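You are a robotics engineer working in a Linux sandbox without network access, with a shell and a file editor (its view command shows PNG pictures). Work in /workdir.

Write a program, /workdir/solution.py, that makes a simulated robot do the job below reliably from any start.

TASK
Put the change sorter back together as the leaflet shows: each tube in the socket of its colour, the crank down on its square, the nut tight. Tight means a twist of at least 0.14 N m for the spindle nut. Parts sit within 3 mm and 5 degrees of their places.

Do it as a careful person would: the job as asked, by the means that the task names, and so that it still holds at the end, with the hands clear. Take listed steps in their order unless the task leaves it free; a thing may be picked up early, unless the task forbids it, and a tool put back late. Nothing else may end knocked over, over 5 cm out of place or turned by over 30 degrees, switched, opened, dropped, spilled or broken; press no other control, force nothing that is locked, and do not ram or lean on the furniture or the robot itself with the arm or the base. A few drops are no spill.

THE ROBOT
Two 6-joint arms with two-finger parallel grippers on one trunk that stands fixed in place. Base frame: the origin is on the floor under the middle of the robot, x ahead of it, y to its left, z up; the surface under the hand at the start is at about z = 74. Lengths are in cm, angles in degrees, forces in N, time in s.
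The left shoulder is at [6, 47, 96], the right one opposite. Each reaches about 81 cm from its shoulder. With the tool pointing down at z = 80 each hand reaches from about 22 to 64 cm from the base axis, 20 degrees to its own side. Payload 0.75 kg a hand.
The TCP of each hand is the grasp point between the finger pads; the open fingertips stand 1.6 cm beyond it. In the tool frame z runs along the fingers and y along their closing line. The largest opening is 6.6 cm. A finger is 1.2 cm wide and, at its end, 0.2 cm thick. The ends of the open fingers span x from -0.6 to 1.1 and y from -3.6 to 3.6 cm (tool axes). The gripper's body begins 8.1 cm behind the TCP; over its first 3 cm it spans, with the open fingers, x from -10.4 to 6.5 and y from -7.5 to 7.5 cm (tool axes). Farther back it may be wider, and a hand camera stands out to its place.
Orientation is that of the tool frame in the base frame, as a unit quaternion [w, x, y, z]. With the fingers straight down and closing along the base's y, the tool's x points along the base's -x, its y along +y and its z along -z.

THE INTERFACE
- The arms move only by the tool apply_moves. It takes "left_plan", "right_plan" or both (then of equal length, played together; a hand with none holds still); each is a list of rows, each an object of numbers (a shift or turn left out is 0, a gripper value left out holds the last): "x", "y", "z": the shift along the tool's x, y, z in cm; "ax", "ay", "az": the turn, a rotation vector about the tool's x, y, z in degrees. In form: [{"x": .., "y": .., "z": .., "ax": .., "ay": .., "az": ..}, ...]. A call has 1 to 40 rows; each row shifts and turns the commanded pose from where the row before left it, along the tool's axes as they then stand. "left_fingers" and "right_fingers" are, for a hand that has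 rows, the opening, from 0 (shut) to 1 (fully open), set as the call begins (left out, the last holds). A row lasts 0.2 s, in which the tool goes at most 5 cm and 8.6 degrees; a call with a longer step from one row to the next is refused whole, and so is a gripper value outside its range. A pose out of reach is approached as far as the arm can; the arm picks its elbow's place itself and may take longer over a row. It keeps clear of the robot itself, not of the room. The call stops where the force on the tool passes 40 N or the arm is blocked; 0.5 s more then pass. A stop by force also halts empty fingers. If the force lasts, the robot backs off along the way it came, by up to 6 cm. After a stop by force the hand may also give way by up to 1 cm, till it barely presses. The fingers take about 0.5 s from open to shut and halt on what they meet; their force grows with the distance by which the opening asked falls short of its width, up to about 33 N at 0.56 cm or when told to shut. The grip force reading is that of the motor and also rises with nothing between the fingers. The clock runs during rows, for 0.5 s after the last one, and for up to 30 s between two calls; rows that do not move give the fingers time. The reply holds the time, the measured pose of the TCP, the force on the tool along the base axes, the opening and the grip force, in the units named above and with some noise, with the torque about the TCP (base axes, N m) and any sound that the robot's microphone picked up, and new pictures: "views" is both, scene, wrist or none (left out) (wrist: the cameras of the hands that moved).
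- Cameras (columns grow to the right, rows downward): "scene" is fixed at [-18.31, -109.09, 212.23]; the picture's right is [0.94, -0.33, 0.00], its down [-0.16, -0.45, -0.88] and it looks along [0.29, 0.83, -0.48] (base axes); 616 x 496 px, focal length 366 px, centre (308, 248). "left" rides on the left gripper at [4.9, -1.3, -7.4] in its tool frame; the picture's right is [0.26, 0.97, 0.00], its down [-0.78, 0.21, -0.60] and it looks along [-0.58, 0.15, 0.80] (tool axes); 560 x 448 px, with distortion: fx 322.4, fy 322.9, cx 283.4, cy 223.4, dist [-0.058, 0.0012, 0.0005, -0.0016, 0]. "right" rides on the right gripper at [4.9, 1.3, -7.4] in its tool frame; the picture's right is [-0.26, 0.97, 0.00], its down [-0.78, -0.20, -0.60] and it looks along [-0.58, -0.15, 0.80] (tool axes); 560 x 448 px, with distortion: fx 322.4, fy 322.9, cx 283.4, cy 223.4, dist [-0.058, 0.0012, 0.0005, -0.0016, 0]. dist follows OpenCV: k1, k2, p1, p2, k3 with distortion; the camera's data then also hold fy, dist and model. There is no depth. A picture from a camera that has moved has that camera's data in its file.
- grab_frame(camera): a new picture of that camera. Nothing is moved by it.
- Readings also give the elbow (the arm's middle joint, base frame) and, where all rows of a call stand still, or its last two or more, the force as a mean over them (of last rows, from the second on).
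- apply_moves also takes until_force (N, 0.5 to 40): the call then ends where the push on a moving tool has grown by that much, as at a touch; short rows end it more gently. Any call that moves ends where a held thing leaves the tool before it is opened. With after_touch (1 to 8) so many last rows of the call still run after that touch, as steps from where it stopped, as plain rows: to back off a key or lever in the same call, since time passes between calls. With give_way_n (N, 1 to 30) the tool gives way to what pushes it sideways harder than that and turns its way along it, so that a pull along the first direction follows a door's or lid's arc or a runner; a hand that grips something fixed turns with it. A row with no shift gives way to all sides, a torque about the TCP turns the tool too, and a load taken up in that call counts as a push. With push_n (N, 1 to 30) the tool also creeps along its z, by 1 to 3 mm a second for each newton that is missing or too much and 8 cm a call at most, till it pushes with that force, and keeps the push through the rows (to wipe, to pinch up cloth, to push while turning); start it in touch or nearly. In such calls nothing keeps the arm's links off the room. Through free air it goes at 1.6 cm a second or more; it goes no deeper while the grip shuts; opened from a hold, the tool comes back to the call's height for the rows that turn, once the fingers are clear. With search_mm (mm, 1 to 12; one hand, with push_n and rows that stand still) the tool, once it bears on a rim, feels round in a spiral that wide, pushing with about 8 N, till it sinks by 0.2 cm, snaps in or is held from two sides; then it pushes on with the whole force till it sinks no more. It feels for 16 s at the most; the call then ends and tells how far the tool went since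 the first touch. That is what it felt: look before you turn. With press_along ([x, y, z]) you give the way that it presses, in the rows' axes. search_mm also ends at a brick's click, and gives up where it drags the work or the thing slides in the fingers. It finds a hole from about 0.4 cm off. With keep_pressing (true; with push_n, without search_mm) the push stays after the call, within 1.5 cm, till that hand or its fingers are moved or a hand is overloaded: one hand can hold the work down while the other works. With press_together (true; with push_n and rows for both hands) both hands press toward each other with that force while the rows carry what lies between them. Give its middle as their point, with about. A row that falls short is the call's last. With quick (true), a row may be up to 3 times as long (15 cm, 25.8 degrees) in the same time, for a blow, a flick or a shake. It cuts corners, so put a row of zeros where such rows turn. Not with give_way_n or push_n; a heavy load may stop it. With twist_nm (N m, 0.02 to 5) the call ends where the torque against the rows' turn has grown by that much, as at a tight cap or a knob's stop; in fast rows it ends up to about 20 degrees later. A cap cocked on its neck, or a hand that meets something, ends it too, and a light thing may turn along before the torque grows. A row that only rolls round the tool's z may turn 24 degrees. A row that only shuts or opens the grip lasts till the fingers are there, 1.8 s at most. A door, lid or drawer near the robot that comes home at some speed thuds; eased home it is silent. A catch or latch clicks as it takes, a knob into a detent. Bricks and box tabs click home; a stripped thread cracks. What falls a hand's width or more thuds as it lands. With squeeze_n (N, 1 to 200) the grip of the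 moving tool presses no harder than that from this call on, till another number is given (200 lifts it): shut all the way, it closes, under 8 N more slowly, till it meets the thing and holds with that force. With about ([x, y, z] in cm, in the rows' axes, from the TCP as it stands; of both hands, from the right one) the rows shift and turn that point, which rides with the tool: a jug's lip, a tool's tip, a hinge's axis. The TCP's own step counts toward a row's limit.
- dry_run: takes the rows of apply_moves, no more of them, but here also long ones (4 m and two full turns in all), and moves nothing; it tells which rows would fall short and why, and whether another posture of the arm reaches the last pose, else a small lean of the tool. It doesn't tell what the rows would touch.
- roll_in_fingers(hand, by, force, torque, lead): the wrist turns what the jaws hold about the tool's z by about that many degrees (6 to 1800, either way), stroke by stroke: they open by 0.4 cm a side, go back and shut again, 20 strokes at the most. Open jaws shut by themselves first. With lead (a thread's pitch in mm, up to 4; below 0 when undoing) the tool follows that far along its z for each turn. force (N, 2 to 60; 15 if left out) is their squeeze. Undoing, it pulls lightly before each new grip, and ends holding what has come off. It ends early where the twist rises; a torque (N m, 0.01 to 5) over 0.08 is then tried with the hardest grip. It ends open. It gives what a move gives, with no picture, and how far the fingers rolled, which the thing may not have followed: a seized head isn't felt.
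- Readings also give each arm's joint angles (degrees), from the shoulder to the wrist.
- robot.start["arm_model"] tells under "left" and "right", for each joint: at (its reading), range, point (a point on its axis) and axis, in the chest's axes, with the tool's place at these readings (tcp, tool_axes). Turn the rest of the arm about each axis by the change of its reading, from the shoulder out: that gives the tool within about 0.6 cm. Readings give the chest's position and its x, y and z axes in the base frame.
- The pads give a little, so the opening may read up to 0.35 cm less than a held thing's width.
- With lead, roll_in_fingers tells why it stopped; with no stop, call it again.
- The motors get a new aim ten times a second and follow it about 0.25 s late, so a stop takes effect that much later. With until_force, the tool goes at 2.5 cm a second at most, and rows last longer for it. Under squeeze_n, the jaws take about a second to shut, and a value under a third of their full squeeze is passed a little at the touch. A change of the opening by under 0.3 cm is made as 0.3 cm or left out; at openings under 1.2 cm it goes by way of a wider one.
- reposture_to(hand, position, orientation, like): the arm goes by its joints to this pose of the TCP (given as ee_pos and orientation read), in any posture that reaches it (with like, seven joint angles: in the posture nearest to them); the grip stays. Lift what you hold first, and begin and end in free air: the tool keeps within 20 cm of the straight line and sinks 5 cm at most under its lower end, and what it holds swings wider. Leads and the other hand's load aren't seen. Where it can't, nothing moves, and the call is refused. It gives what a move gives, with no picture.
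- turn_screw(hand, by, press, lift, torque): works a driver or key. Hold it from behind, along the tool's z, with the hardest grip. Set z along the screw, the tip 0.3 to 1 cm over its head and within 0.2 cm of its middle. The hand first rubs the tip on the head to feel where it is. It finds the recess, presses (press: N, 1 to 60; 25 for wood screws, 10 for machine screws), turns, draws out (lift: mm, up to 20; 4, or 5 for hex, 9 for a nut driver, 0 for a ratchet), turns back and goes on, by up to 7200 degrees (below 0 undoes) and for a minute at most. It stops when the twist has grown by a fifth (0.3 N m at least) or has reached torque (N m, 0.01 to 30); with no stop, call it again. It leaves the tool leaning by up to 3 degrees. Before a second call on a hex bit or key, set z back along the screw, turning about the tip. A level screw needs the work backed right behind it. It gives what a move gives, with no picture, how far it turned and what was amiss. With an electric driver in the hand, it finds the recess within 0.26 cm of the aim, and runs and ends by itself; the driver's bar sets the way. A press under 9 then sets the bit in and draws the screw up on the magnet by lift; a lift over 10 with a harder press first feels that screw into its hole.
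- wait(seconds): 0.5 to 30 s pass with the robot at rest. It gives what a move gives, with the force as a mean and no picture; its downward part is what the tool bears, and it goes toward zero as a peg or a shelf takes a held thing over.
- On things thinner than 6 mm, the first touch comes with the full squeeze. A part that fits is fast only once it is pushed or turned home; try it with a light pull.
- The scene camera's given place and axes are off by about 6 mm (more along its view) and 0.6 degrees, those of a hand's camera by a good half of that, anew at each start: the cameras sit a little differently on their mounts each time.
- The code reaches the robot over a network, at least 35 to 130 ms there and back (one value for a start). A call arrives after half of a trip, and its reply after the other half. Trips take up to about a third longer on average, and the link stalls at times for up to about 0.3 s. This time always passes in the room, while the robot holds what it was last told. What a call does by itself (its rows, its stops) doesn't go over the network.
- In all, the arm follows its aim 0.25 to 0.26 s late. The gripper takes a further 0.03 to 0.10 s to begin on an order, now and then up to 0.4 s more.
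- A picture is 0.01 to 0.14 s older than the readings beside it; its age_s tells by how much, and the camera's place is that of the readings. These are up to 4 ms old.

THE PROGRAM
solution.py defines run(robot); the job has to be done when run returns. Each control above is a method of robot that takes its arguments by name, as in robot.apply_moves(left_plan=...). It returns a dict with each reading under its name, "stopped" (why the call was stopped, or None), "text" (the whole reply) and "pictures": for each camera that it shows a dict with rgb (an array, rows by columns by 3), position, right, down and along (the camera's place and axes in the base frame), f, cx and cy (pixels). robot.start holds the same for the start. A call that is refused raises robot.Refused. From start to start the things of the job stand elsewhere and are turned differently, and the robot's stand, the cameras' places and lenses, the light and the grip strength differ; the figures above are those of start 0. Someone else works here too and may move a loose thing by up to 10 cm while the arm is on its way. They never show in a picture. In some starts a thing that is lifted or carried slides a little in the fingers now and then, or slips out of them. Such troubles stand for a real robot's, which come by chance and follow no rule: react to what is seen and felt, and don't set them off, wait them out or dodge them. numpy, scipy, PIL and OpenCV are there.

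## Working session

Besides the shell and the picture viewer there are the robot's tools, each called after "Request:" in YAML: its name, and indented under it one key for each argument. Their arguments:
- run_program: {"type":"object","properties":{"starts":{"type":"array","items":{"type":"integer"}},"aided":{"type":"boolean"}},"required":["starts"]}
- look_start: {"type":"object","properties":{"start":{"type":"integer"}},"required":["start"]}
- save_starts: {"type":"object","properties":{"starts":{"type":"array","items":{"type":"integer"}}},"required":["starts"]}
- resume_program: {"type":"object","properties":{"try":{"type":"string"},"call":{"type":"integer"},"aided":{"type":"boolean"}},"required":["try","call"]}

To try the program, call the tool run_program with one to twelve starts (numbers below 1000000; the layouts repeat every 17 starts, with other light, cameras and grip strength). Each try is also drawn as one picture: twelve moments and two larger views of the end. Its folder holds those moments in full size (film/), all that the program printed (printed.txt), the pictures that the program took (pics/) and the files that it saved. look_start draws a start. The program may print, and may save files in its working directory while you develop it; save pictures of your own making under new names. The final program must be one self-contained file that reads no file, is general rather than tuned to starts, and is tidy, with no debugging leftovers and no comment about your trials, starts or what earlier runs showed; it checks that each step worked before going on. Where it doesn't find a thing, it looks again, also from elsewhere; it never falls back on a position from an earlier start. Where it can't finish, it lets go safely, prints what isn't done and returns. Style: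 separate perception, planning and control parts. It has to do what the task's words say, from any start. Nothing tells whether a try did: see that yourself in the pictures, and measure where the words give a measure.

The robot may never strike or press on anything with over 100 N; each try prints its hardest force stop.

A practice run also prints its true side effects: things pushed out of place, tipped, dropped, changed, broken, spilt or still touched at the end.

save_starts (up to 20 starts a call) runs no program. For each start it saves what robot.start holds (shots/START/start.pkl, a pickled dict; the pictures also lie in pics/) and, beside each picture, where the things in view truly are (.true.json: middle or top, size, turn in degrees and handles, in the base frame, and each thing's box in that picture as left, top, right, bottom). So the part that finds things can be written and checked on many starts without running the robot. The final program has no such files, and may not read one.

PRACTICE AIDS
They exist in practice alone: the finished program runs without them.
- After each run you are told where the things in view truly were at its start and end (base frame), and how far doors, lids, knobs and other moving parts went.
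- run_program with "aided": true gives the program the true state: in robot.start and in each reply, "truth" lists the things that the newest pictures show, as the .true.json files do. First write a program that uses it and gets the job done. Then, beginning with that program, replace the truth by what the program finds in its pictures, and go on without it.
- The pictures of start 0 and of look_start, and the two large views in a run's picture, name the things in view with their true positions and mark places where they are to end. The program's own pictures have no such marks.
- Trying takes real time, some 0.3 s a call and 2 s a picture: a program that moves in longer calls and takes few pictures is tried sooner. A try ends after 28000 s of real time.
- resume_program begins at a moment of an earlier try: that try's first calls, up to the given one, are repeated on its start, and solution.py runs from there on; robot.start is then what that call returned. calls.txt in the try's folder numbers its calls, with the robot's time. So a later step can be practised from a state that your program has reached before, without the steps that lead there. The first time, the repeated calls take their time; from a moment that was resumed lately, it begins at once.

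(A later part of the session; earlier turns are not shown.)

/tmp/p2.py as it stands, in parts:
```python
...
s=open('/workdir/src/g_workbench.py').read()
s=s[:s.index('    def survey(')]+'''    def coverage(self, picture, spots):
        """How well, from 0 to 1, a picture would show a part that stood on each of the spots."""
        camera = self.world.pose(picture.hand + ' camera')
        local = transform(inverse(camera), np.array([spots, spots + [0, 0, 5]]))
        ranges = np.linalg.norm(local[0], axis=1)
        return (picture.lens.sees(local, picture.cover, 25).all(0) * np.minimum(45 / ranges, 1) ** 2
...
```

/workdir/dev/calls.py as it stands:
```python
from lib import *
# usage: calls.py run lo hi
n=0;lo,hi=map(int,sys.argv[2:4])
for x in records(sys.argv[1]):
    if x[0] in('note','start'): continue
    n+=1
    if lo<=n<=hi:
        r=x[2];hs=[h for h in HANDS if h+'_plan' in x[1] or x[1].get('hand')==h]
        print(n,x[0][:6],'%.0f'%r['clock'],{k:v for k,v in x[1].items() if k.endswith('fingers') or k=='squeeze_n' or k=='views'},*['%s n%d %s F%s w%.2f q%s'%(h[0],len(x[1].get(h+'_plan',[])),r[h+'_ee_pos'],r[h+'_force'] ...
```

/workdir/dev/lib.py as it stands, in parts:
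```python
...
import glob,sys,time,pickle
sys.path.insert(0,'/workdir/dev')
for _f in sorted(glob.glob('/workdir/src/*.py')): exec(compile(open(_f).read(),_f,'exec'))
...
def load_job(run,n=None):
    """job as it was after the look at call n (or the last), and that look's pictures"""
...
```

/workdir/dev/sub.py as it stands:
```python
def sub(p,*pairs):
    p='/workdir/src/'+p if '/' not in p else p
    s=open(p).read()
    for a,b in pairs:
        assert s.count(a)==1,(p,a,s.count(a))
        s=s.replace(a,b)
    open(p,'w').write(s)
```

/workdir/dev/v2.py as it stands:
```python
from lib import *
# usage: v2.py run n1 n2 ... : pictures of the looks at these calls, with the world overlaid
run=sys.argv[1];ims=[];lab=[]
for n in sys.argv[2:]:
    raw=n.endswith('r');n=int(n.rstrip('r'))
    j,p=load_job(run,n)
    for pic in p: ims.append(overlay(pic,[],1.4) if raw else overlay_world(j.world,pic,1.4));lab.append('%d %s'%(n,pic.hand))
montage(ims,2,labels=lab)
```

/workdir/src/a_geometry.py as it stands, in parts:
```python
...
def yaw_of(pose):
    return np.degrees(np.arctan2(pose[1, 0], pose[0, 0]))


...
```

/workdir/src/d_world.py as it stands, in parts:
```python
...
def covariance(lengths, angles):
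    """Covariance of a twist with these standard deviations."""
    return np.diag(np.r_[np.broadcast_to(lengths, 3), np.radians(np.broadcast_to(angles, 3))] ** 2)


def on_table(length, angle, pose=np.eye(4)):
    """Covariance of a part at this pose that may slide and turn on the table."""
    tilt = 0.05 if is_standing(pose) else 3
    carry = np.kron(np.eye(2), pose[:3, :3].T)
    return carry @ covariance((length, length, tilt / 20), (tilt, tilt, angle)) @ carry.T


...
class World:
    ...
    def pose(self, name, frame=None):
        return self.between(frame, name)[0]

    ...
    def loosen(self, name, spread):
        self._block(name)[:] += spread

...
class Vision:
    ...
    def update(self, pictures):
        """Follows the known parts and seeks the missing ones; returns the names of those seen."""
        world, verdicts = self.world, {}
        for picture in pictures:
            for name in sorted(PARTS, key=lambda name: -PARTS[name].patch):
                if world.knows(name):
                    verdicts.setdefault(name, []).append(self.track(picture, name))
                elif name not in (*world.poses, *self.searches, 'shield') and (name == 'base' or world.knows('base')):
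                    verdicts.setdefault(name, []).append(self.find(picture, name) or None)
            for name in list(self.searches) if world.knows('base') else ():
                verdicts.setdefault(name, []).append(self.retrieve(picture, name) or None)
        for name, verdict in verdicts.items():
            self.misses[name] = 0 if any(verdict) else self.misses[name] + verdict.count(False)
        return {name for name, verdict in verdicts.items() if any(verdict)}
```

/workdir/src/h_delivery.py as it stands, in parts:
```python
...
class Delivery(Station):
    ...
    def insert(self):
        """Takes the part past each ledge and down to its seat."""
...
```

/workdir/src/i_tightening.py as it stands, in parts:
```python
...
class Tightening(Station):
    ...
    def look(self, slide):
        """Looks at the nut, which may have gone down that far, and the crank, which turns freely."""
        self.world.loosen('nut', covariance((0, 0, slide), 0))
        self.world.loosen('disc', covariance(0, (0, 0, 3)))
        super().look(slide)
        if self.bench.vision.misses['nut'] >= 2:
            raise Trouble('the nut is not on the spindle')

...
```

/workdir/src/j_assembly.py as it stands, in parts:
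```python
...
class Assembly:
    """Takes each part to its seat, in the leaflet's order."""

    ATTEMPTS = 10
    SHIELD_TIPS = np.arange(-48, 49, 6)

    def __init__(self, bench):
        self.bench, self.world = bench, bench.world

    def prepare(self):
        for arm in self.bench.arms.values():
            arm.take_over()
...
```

```bash
cd /workdir; for s in 102 104 105 106; do echo == $s; grep -E "drops|DROP|DEFEAT|rouble|lose|found|pick|UNDONE|Error|twists|centre|strokes|False" runs/036_start$s/log.txt | cut -c1-170; done
```

```text
== 102
  0    0 drops {'quarter tube': 12, 'dime tube': 17, 'shield': 19, 'rail': 12, 'disc': 28, 'nut': 18}
 17   50 pick quarter tube left 2.32 lean 20 tip 0 base
 30   74 DROP quarter tube [63.02 26.4  83.39] 0.00
 30   74 trouble made-up drop
 31   74 lose quarter tube
 51  157 found quarter tube table [59.99 28.26  1.36] z [-0.84  0.54  0.  ] yaw -122.65 3.02
 51  157 pick quarter tube left 4.53 lean 45 tip 0 table
 69  204 pick quarter tube left 0.83 lean 10 tip 0 base
 91  257 pick dime tube left 1.17 lean 10 tip 0 base
105  291 DROP dime tube [42.92 48.07 82.06] 0.00
105  291 trouble made-up drop
106  292 lose dime tube
114  312 found dime tube table [52.56 43.47  1.1 ] z [-0.72  0.69  0.  ] yaw -133.64 3.08
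114  312 pick dime tube left 4.13 lean 60 tip 0 table
131  350 pick dime tube left 1.33 lean 10 tip 0 base
153  404 pick nickel tube left 4.20 lean 10 tip 0 base
176  452 pick penny tube left 3.81 lean 10 tip 0 base
200  510 pick shield left 1.40 lean 0 tip 0 base
214  544 DROP shield [45.62 15.65 86.99] 0.00
214  544 trouble made-up drop
215  545 lose shield
225  574 found shield table [47.23 15.81 -0.26] z [0.99 0.1  0.06] yaw 95.50 1.72
225  574 DEFEAT shield no grasp for the shield
225  574 pick rail left 0.98 lean 10 tip 0 base
239  612 DROP rail [38.98 41.39 85.36] 0.00
239  612 trouble made-up drop
240  612 lose rail
248  633 found rail table [38.96 41.35 -0.07] z [ 0.03 -0.    1.  ] yaw -84.07 1.42
248  633 pick rail left 0.97 lean 10 tip 0 base
270  685 pick bowl left 5.18 lean 40 tip 0 base
300  754 pick disc right 3.50 lean 40 tip 0 base
314  788 DROP disc [ 33.44   9.62 101.72] 0.00
314  788 trouble made-up drop
316  790 lose disc
403 1364 DEFEAT disc not found: disc
407 1376 UNDONE ['shield', 'disc', 'crank', 'nut']
== 104
  0    0 drops {'nickel tube': 5, 'bowl': 12, 'disc': 17}
 17   50 pick quarter tube left 1.39 lean 10 tip 0 base
 39   96 pick dime tube left 3.50 lean 25 tip 0 base
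 62  146 pick nickel tube left 3.36 lean 35 tip 0 base
 74  170 DROP nickel tube [20.89 16.68 78.16] 0.00
 74  170 trouble made-up drop
 75  171 lose nickel tube
 83  194 found nickel tube table [25.36 18.24  1.19] z [0.06 1.   0.02] yaw 176.75 3.43
 83  194 pick nickel tube left 3.58 lean 75 tip 0 table
101  237 pick nickel tube left 3.38 lean 35 tip 0 base
119  281 landed nickel tube 0 [-0.07 0.19 1.04 | 0.1 0.1 0.2] 0.01 False
125  290 landed nickel tube 1 [-0.00 0.09 1.01 | -0.2 0.3 -0.7] -0.02 False
131  300 landed nickel tube 2 [0.03 -0.02 1.02 | -0.1 -0.0 -1.0] -0.01 False
140  314 pick penny tube left 4.12 lean 20 tip 0 base
163  371 pick shield left 2.47 lean 10 tip 0 base
189  424 pick rail left 1.48 lean 10 tip 0 base
209  464 pick bowl right 0.96 lean 0 tip 0 base
224  497 DROP bowl [ 49.35 -25.09  87.27] 0.00
224  497 trouble made-up drop
226  499 lose bowl
233  517 found bowl table [ 49.28 -25.33  -0.08] z [-0.01 -0.    1.  ] yaw -88.11 2.18
233  517 pick bowl right 0.96 lean 0 tip 0 base
262  588 pick disc right 1.25 lean 10 tip 0 base
264  602 trouble the disc is not where it was
266  604 lose disc
271  622 found disc table [ 37.93 -39.81   0.01] z [-0. -0.  1.] yaw -113.20 1.32
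271  622 pick disc right 1.15 lean 10 tip 0 base
285  655 DROP disc [ 39.36 -20.92  91.26] 0.00
285  655 trouble made-up drop
287  656 lose disc
294  682 found disc table [ 39.43 -20.05  -0.  ] z [0. 0. 1.] yaw 90.41 1.34
294  682 pick disc right 1.18 lean 10 tip 0 base
323  751 pick crank right 2.67 lean 10 tip 0 disc
341  793 landed crank 0 [-0.08 -0.09 0.80 | -0.4 -0.2 -0.0] 0.00 False
347  803 landed crank 1 [-0.18 -0.18 0.80 | -0.2 -0.4 -0.3] -0.00 False
356  818 pick nut right 9.82 lean 10 tip 0 base
374  887 landed nut 0 [0.01 0.17 0.40 | -0.1 0.1 0.1] -0.03 False
404  977 strokes True 0.60 []
415 1012 strokes True 0.49 []
426 1048 strokes True 0.37 []
436 1082 strokes True 0.26 []
447 1117 strokes True 0.13 []
458 1152 strokes True 0.03 []
469 1188 strokes False 0.04 []
476 1197 twists [0.03 0.05 0.04 0.06 0.02 0.03 0.08] 0.00
480 1204 centre -0.32
484 1209 twists [0.15 0.08 0.05 0.24] 0.04
487 1213 trouble the base is not where it was
491 1219 lose base
509 1285 strokes False 0.03 []
516 1295 twists [0.06 0.08 0.   0.04 0.02 0.06 0.04] 0.00
520 1302 centre 0.02
524 1307 twists [0.17 0.07 0.12 0.25] 0.04
527 1311 strokes False 0.01 [0.25]
529 1314 centre 0.01
534 1321 twists [0.18 0.17 0.09 0.16 0.26] 0.04
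537 1325 strokes False 0.01 [0.25 0.26]
546 1359 UNDONE []
== 105
  0    0 drops {'nickel tube': 14, 'penny tube': 14, 'shield': 12, 'rail': 13, 'bowl': 5, 'disc': 17, 'crank': 14}
 17   48 pick quarter tube right 3.45 lean 25 tip 0 base
 40   93 pick dime tube left 1.15 lean 10 tip 0 base
 63  148 pick nickel tube left 3.24 lean 30 tip 0 base
 77  180 DROP nickel tube [30.74 35.16 81.99] 0.00
 77  180 trouble made-up drop
 78  180 lose nickel tube
 86  201 found nickel tube table [28.24 32.07  1.36] z [-0.61 -0.79 -0.01] yaw -37.60 3.48
 86  201 pick nickel tube left 11.63 lean 90 tip 0 table
104  257 released nickel tube True [-0.20 0.02 0.05 | -0.4 0.0 0.0] False
104  257 pick nickel tube right 2.73 lean 35 tip 0 table
123  300 pick nickel tube right 3.18 lean 10 tip 0 table
140  354 pick nickel tube left 3.19 lean 30 tip 0 base
164  409 pick penny tube left 3.96 lean 20 tip 0 base
177  432 DROP penny tube [38.75 20.12 82.57] 0.00
177  432 trouble made-up drop
178  433 lose penny tube
188  460 found penny tube table [43.09 10.76  1.16] z [-0.74 -0.68 -0.02] yaw -47.64 2.27
188  460 pick penny tube left 3.93 lean 45 tip 0 table
206  501 pick penny tube left 4.13 lean 20 tip 0 base
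228  552 pick shield left 2.42 lean 20 tip 0 base
242  578 DROP shield [58.71 30.18 84.8 ] 0.00
242  578 trouble made-up drop
243  578 lose shield
260  680 found shield table [60.44 35.36  2.98] z [-0.9  -0.27 -0.35] yaw -73.83 2.26
260  680 DEFEAT shield no grasp for the shield
260  680 pick rail left 1.36 lean 10 tip 0 base
275  731 DROP rail [46.26 30.49 82.03] 0.00
275  731 trouble made-up drop
276  732 lose rail
291  790 found rail table [44.81 30.59 -0.17] z [-0.03  0.03  1.  ] yaw 59.12 1.93
291  790 pick rail left 1.33 lean 10 tip 0 base
313  847 pick bowl right 5.34 lean 50 tip 0 base
324  869 DROP bowl [ 49.17 -18.46  77.67] 0.00
324  869 trouble made-up drop
326  870 lose bowl
333  893 found bowl table [ 48.27 -18.83  -0.06] z [0. 0. 1.] yaw -133.23 1.85
333  893 pick bowl right 5.53 lean 50 tip 0 base
351  940 landed bowl 0 [-0.05 0.22 7.37 | 0.5 0.7 -0.3] 0.12 False
356  947 landed bowl 1 [-0.03 0.27 7.36 | 0.6 1.2 -1.2] 0.11 False
373  973 pick disc right 5.82 lean 50 tip 0 base
386 1000 DROP disc [ 57.39 -14.61  88.92] 0.00
386 1000 trouble made-up drop
388 1001 lose disc
395 1028 found disc table [ 57.32 -15.05  -0.08] z [-0.  0.  1.] yaw 86.87 1.45
395 1028 pick disc right 5.89 lean 50 tip 0 base
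421 1086 pick crank left 4.59 lean 25 tip 0 disc
436 1119 DROP crank [37.06 12.31 85.38] 0.00
436 1119 trouble made-up drop
437 1120 lose crank
445 1140 found crank table [39.47 11.48  1.68] z [ 0.76  0.51 -0.4 ] yaw 123.93 1.00
445 1140 pick crank left 10.08 lean 90 tip 0 table
463 1182 released crank True [0.09 0.32 0.13 | -49.9 3.9 -8.3] False
463 1182 pick crank left 4.20 lean 30 tip 0 disc
486 1238 pick nut right 16.66 lean 10 tip 0 table
504 1291 pick nut left 16.67 lean 40 tip 0 base
558 1455 strokes True 0.61 []
576 1510 strokes True 0.49 []
595 1566 strokes True 0.38 []
614 1622 strokes True 0.25 []
632 1676 strokes True 0.14 []
650 1730 strokes True 0.04 []
664 1773 strokes False -0.01 []
671 1782 twists [0.07 0.07 0.07 0.03 0.05 0.05 0.05] 0.00
674 1788 centre 0.02
677 1791 twists [0.09 0.17 0.25] 0.05
680 1795 strokes False -0.01 [0.25]
681 1797 centre 0.03
684 1801 twists [ 0.19 -0.01  0.23] 0.05
687 1805 strokes False -0.00 [0.25 0.23]
696 1833 UNDONE ['shield']
== 106
  0    0 drops {'dime tube': 5, 'shield': 13, 'rail': 5, 'bowl': 5, 'crank': 5, 'nut': 12}
 17   49 pick quarter tube left 1.13 lean 10 tip 0 base
 39   96 pick dime tube left 3.44 lean 25 tip 0 base
 50  114 DROP dime tube [36.25 35.78 78.1 ] 0.00
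 50  114 trouble made-up drop
 51  115 lose dime tube
 61  140 found dime tube table [34.26 38.63  1.08] z [-0.58  0.81  0.  ] yaw -144.52 3.38
 61  140 pick dime tube left 14.16 lean 90 tip 0 table
 78  189 released dime tube True [-0.25 1.11 0.01 | -0.2 -0.0 0.3] False
 78  189 pick dime tube left 3.44 lean 75 tip 0 table
 96  222 pick dime tube left 3.47 lean 25 tip 0 base
111  260 trouble the left arm was stopped (stopped in row 5 (left hand): the held thing left the tool; the commanded pose is now the measured one)
112  261 lose dime tube
122  287 found dime tube table [51.09  6.21  4.6 ] z [ 0.49 -0.85 -0.21] yaw 29.65 2.35
122  287 DEFEAT dime tube no grasp for the dime tube
122  287 pick nickel tube left 3.33 lean 30 tip 0 base
144  343 pick penny tube left 3.83 lean 35 tip 0 base
167  393 pick shield left 2.28 lean 10 tip 0 base
181  427 DROP shield [58.12 29.04 87.02] 0.00
181  427 trouble made-up drop
182  428 lose shield
190  450 found shield table [57.99 29.52  0.29] z [0.05 0.03 1.  ] yaw -58.78 1.73
190  450 pick shield left 2.33 lean 10 tip 0 base
218  525 pick rail left 1.28 lean 10 tip 0 base
229  543 DROP rail [43.68 25.53 78.29] 0.00
229  543 trouble made-up drop
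230  543 lose rail
238  567 found rail table [43.43 25.56 -0.02] z [0.01 0.   1.  ] yaw 79.16 1.62
238  567 pick rail left 1.31 lean 10 tip 0 base
259  612 pick bowl right 2.67 lean 20 tip 0 base
271  631 DROP bowl [ 50.93 -24.36  77.42] 0.00
271  631 trouble made-up drop
273  633 lose bowl
280  658 found bowl table [ 50.66 -23.81  -0.08] z [-0. -0.  1.] yaw -51.89 1.79
280  658 pick bowl right 2.57 lean 20 tip 0 base
309  738 pick disc right 2.14 lean 30 tip 0 base
319  757 trouble the right arm was stopped (stopped in row 7 (right hand): the held thing left the tool; the commanded pose is now the measured one)
321  758 lose disc
328  781 found disc table [ 44.95 -44.7   -0.05] z [ 0. -0.  1.] yaw -75.78 1.27
328  781 pick disc right 2.14 lean 30 tip 0 base
354  841 pick crank right 3.73 lean 20 tip 0 disc
366  860 DROP crank [ 31.41 -24.84  78.05] 0.00
366  860 trouble made-up drop
368  861 lose crank
375  882 found crank table [ 31.23 -24.88  -0.18] z [0. 0. 1.] yaw -117.09 1.48
375  882 pick crank right 3.71 lean 20 tip 0 disc
397  934 pick nut right 14.33 lean 35 tip 0 base
411  983 DROP nut [ 56.35 -41.63  85.92] 0.00
411  983 trouble made-up drop
413  985 lose nut
420 1004 found nut table [ 56.11 -41.73   0.  ] z [-0.01 -0.    1.  ] yaw 59.70 1.51
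420 1004 pick nut right 14.34 lean 35 tip 0 base
448 1094 lose dime tube
470 1176 strokes True 0.61 []
486 1221 strokes True 0.51 []
500 1263 strokes True 0.42 []
515 1306 strokes True 0.33 []
530 1350 strokes True 0.23 []
544 1391 strokes True 0.14 []
559 1434 strokes True 0.04 []
573 1477 strokes False -0.02 []
580 1486 twists [0.09 0.06 0.11 0.04 0.08 0.05 0.  ] 0.00
583 1492 centre -0.06
590 1500 twists [0.09 0.18 0.21 0.18 0.14 0.05 0.2 ] 0.06
593 1506 strokes False -0.02 [0.21]
594 1508 centre -0.03
598 1513 twists [0.22 0.17 0.08 0.25] 0.06
601 1517 strokes False -0.02 [0.21 0.25]
602 1519 centre -0.02
603 1520 twists [0.27] 0.06
606 1524 strokes False -0.01 [0.21 0.25 0.27]
615 1556 UNDONE ['dime tube']
```

```bash
cd /workdir; sed -n '/^ 96/,/^122/p' runs/036_start106/log.txt | cut -c1-150; python3 dev/calls.py 036_start106 104 113 | cut -c1-220; grep -E "^(4[6-9][0-9]|50[0-9])" runs/036_start104/looks.txt | cut -c1-260; python3 dev/v2.py 036_start104 469 487 >/dev/null; cp v/a.png v/b.png; python3 dev/v2.py 036_start106 106 110 122
```

```text
 96  222 released dime tube True [-0.04 0.34 0.00 | -0.0 0.0 0.0] True
 96  222 pick dime tube left 3.47 lean 25 tip 0 base
104  240 grip dime tube 2.12 2.27 [0.04 -0.00 -0.07 | -0.0 -0.0 0.0]
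106  243 station dime tube base left 2.03 0.00
111  260 trouble the left arm was stopped (stopped in row 5 (left hand): the held thing left the tool; the commanded pose is now the measured one)
112  261 lose dime tube
122  287 found dime tube table [51.09  6.21  4.6 ] z [ 0.49 -0.85 -0.21] yaw 29.65 2.35
104 apply_ 240 {'left_fingers': 0.0, 'squeeze_n': 200} l n3 [27.08, 14.16, 81.32] F[-0.7, -0.8, -0.4] w2.12 q[-70.  26. 109.  31.  55.  59.]  []
105 apply_ 242 {} l n6 [27.03, 14.37, 85.28] F[-0.7, 2.6, -0.5] w2.12 q[-70.  21. 108.  29.  60.  62.]  []
106 apply_ 243 {'views': 'wrist'} l n1 [27.03, 14.36, 85.29] F[-0.6, 3.1, -0.5] w2.12 q[-70.  21. 108.  29.  60.  62.]  []
107 apply_ 249 {} l n21 [50.96, 6.97, 94.71] F[-1.4, 2.1, 0.6] w2.12 q[-45.  36.  61.  11.  59. 155.]  []
108 apply_ 256 {'right_fingers': 1.0} r n24 [55.54, -8.37, 89.66] F[-5.1, -2.2, -0.1] w6.61 q[22. 49. 68. 76. 60. 90.]  []
109 apply_ 256 {'views': 'wrist'} l n1 [50.99, 6.95, 94.76] F[-0.9, 0.4, 0.0] w2.12 q[-45.  36.  61.  11.  59. 155.]  []
110 apply_ 259 {} l n9 [50.86, 6.99, 89.05] F[-1.4, 1.4, 0.2] w0.00 q[-45.  39.  67.  12.  51. 152.] stopped in row 5 (left hand): the held thing left the tool;  []
111 repost 260 {} l n0 [50.9, 7.0, 89.07] F[1.4, -1.0, 0.3] w0.00 q[-45.  39.  67.  12.  51. 152.]  []
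112 apply_ 261 {} l n1 [50.9, 7.0, 89.07] F[-0.1, -0.1, -0.1] w0.00 q[-45.  39.  67.  12.  51. 152.]  []
113 apply_ 262 {'left_fingers': 0.15151515151515152} l n3 [50.97, 7.0, 89.12] F[1.9, -2.2, 0.6] w0.99 q[-45.  39.  67.  12.  51. 152.]  []
469 l:base 0.59/0.23/0.47! l:bowl 0.94/0.52/0.73 l:disc 0.18/0.46/0.60 l:quar 0.24/0.08/0.00! l:dime 0.26/0.11/0.05! l:nick 0.25/0.28/0.25! l:penn 0.26/0.11/0.28! l:shie 0.43/0.30/1.00! l:rail 0.95/0.54/0.91 l:nut 0.55/0.60/0.83 l:cran 0.97/0.64/0.96 r:bowl 0.
487 l:base 0.61/0.26/0.51! l:bowl 0.94/0.59/0.77 l:disc 0.18/0.61/0.85 l:quar 0.24/0.07/0.00! l:dime 0.27/0.15/0.01! l:nick 0.26/0.13/0.01! l:penn 0.27/0.07/0.19! l:shie 0.42/0.53/0.99 l:rail 0.98/0.58/0.95 l:nut 0.63/0.71/0.94 l:cran 0.97/0.66/0.89 r:bowl 0.5
494 r:stan 0.64/0.74/0.96
496 r:stan 0.53/0.72/0.99
498 r:bowl 0.90/0.79/0.90 r:disc 0.16/0.43/0.47! r:dime 0.15/0.60/1.00 r:rail 0.49/0.74/1.00 r:nut 1.00/0.83/1.00 r:cran 0.78/0.69/0.99
501 l:base 0.37/0.46/0.86 l:bowl 0.93/0.70/0.97 l:disc 0.18/0.48/0.93 l:shie 0.19/0.74/1.00 l:rail 0.88/0.70/1.00 l:nut 1.00/0.67/0.99 l:cran 0.81/0.62/1.00 r:bowl 0.70/0.75/0.96 r:disc 0.36/0.58/0.58 r:rail 0.39/0.67/1.00 r:nut 0.94/0.72/0.94 r:cran 0.69/0.80
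503 l:base 0.37/0.47/0.84 l:bowl 0.93/0.69/0.95 l:disc 0.17/0.47/0.90 l:shie 0.19/0.76/1.00 l:rail 0.87/0.71/1.00 l:nut 1.00/0.70/0.99 l:cran 0.82/0.62/1.00 r:bowl 0.63/0.71/0.89 r:disc 0.34/0.56/0.55 r:rail 0.31/0.63/1.00 r:nut 0.94/0.70/0.94 r:cran 0.67/0.73
509 l:base 0.37/0.47/0.83 l:bowl 0.93/0.70/0.93 l:disc 0.18/0.47/0.83 l:shie 0.17/0.72/1.00 l:rail 0.84/0.68/1.00 l:nut 0.63/0.69/1.00 l:cran 0.83/0.61/1.00 r:bowl 0.57/0.71/0.86 r:disc 0.24/0.64/0.68 r:rail 0.26/0.65/1.00 r:nut 0.95/0.66/0.79 r:cran 0.62/0.70
```

View /workdir/v/b.png

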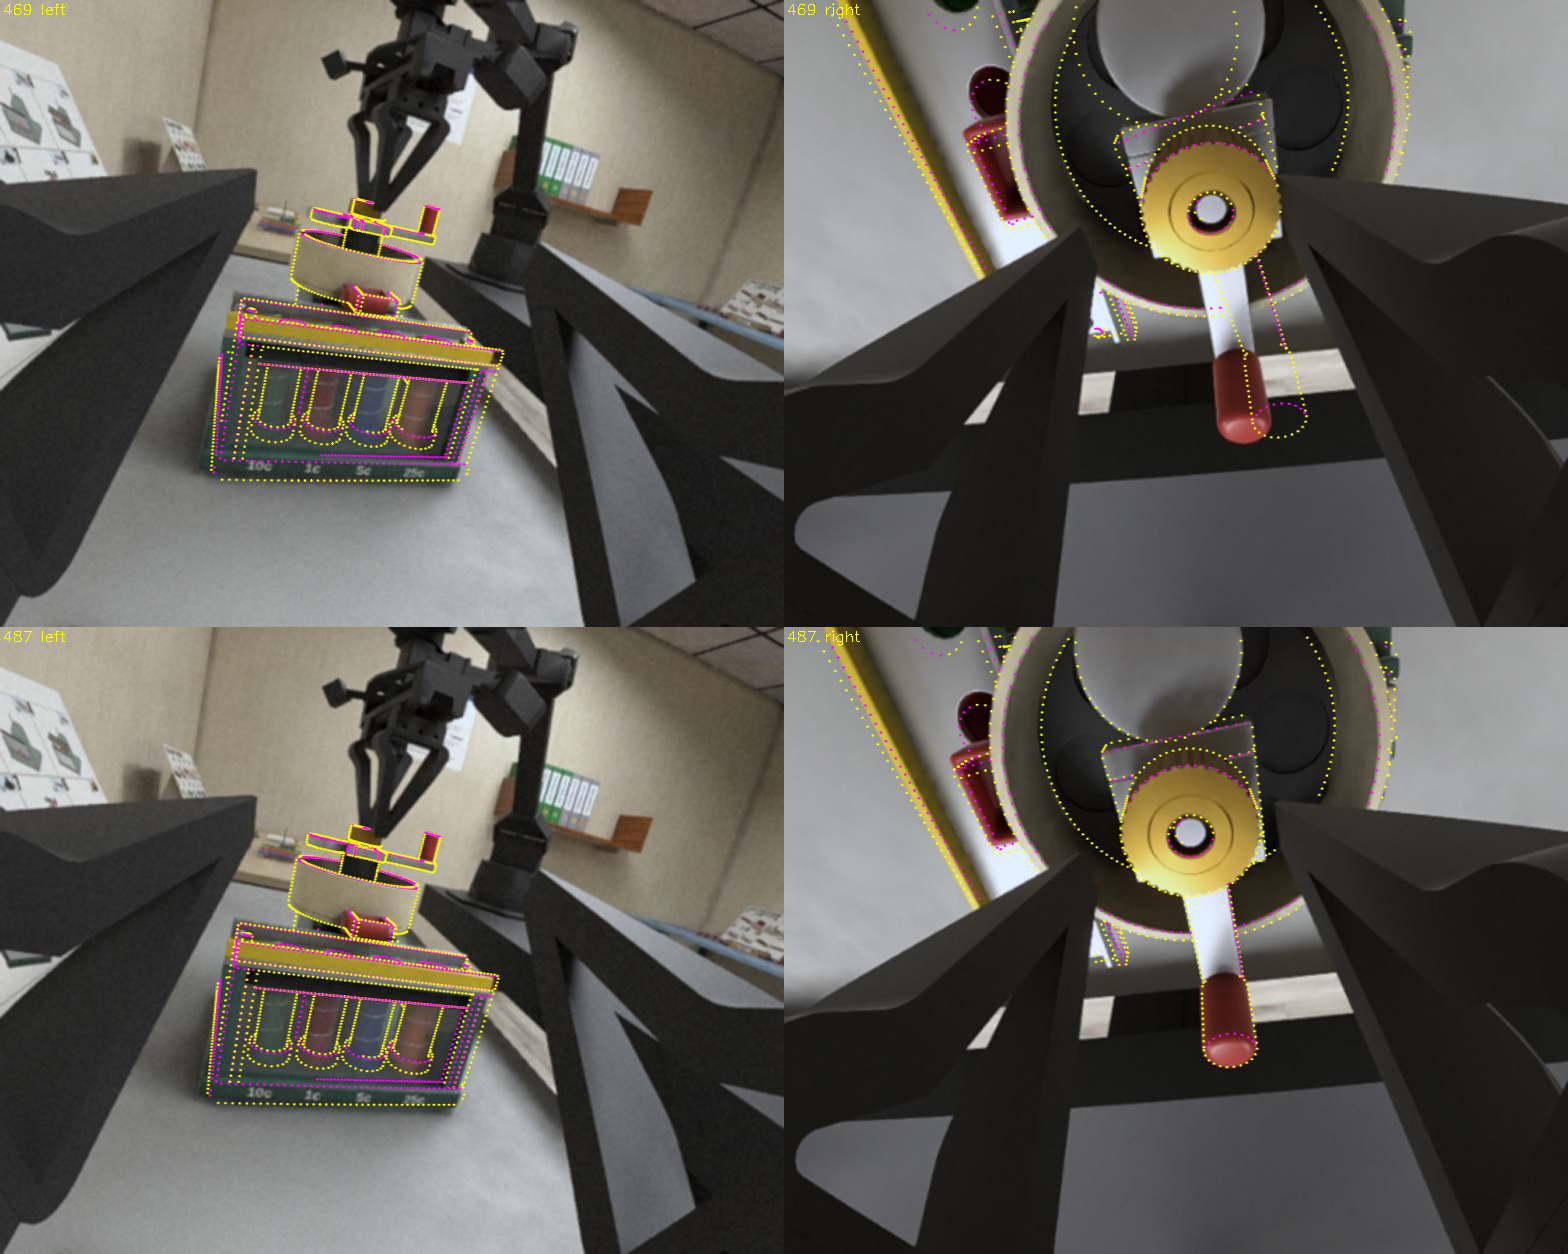

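View /workdir/v/a.png

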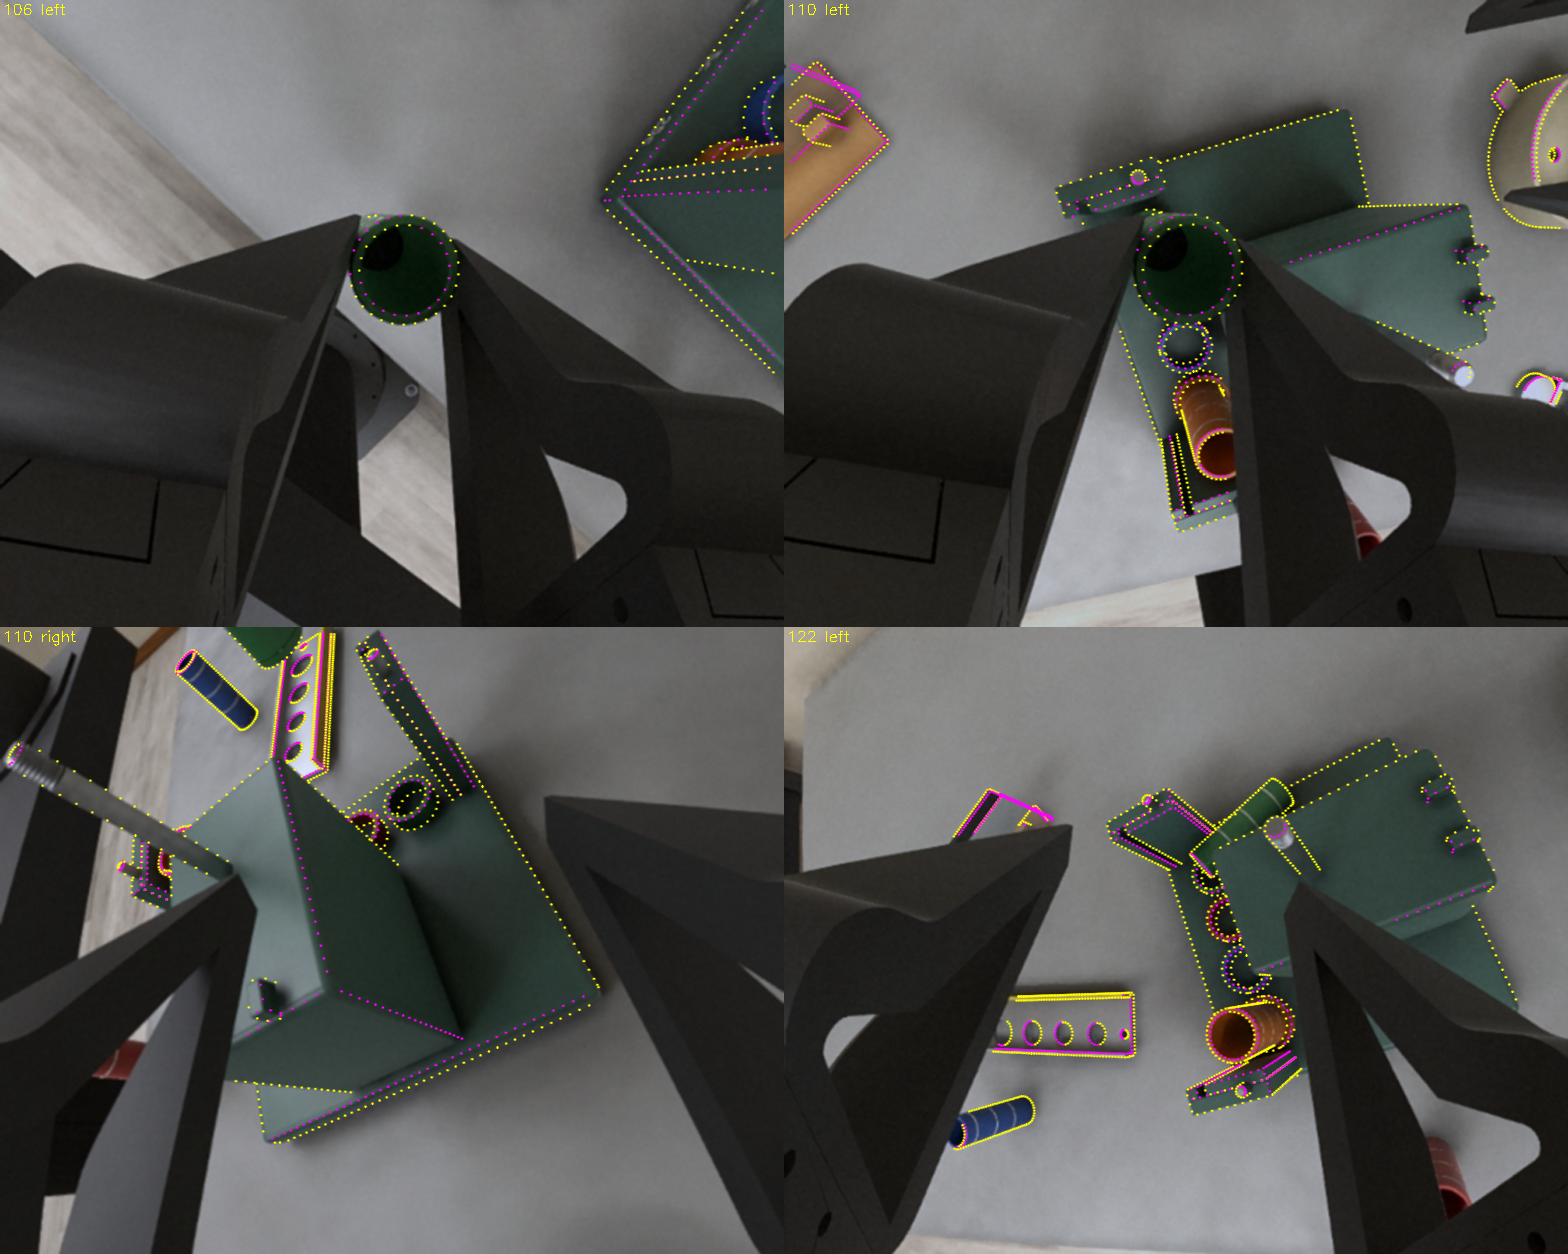

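```bash
cd /workdir; cat > /tmp/e.py <<'E'
import sys;sys.path.insert(0,'/workdir/dev')
from sub import sub
sub('i_tightening.py',
("""        \"\"\"Looks at the nut, which may have gone down that far, and the crank, which turns freely.\"\"\"
        self.world.loosen('nut', covariance((0, 0, slide), 0))
        self.world.loosen('disc', covariance(0, (0, 0, 3)))
""",
"""        \"\"\"Looks at the nut, which may have gone down that far, and at what may have turned with it.\"\"\"
        self.world.loosen('nut', covariance((0, 0, slide), 0))
        self.world.loosen('disc', covariance(0, (0, 0, 5)))
        self.world.loosen('base', on_table(0.2, 2))
"""))
sub('d_world.py',
("""        for name, verdict in verdicts.items():
            self.misses""",
"""        if 'rail' in self.fitted and any(verdicts.get('rail', ())):
            verdicts['base'].append(True)       # the rail shows where the base is, which it largely hides
        for name, verdict in verdicts.items():
            self.misses"""))
sub('j_assembly.py',("ATTEMPTS = 10","ATTEMPTS = 14"))
E
python3 /tmp/e.py
cat > /tmp/t.py <<'E'
import sys;sys.path.insert(0,'/workdir/dev')
from lib import *
j,p=load_job('036_start104',487);w=j.world;b=j.bench;print(b.vision.fitted)
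for k in range(3):
    w.loosen('base',on_table(.2,2));w.loosen('disc',covariance(0,(0,0,5)));b.vision.log=[];print(b.vision.update(p),w.pose('base')[:2,3],yaw_of(w.pose('base')))
    print(' '.join('%s:%s %.2f/%.2f/%.2f'%(h[0],n[:4],s.shown,s.edges,s.colours) for h,n,s in b.vision.log))
j,p=load_job('036_start104',509);w=j.world;print(w.pose('base')[:2,3],yaw_of(w.pose('base')))
E
python3 /tmp/t.py; sh dev/mk.sh dev/e22.py
```

```text
{'crank', 'penny tube', 'quarter tube', 'dime tube', 'bowl', 'rail', 'nickel tube', 'disc', 'shield'}
{'crank', 'base', 'bowl', 'rail', 'nut', 'disc', 'shield'} [40.05 -6.06] -177.49641717718796
l:base 0.57/0.41/0.68 l:bowl 0.94/0.70/0.88 l:disc 0.18/0.69/0.81 l:quar 0.24/0.67/0.00 l:dime 0.28/0.35/0.12 l:nick 0.26/0.35/0.31 l:penn 0.27/0.41/0.05 l:shie 0.43/0.76/1.00 l:rail 0.97/0.70/1.00 l:nut 0.66/0.77/0.97 l:cran 0.98/0.67/0.89 r:bowl 0.57/0.69/0.86 r:disc 0.26/0.63/0.64 r:rail 0.22/0.65/1.00 r:nut 0.95/0.63/0.83 r:cran 0.60/0.75/1.00
{'crank', 'base', 'bowl', 'rail', 'nut', 'disc', 'shield'} [40.06 -6.08] -177.58503629065794
l:base 0.57/0.40/0.68 l:bowl 0.94/0.71/0.87 l:disc 0.18/0.69/0.81 l:quar 0.24/0.65/0.00 l:dime 0.28/0.29/0.18 l:nick 0.26/0.34/0.31 l:penn 0.27/0.30/0.17 l:shie 0.41/0.82/1.00 l:rail 0.96/0.70/1.00 l:nut 0.66/0.77/0.98 l:cran 0.97/0.67/0.89 r:bowl 0.57/0.71/0.86 r:disc 0.26/0.65/0.65 r:rail 0.22/0.66/1.00 r:nut 0.95/0.63/0.83 r:cran 0.60/0.76/1.00
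{'crank', 'base', 'bowl', 'rail', 'nut', 'disc', 'shield'} [40.06 -6.1 ] -177.57441708532497
l:base 0.57/0.40/0.69 l:bowl 0.94/0.71/0.88 l:disc 0.18/0.68/0.81 l:quar 0.24/0.64/0.00 l:dime 0.28/0.30/0.17 l:nick 0.26/0.34/0.31 l:penn 0.27/0.31/0.17 l:shie 0.41/0.83/1.00 l:rail 0.96/0.71/1.00 l:nut 0.66/0.77/0.98 l:cran 0.96/0.67/0.89 r:bowl 0.57/0.72/0.86 r:disc 0.26/0.65/0.65 r:rail 0.22/0.67/1.00 r:nut 0.95/0.63/0.83 r:cran 0.59/0.76/1.00
[39.96 -6.18] -177.58063207419443
```

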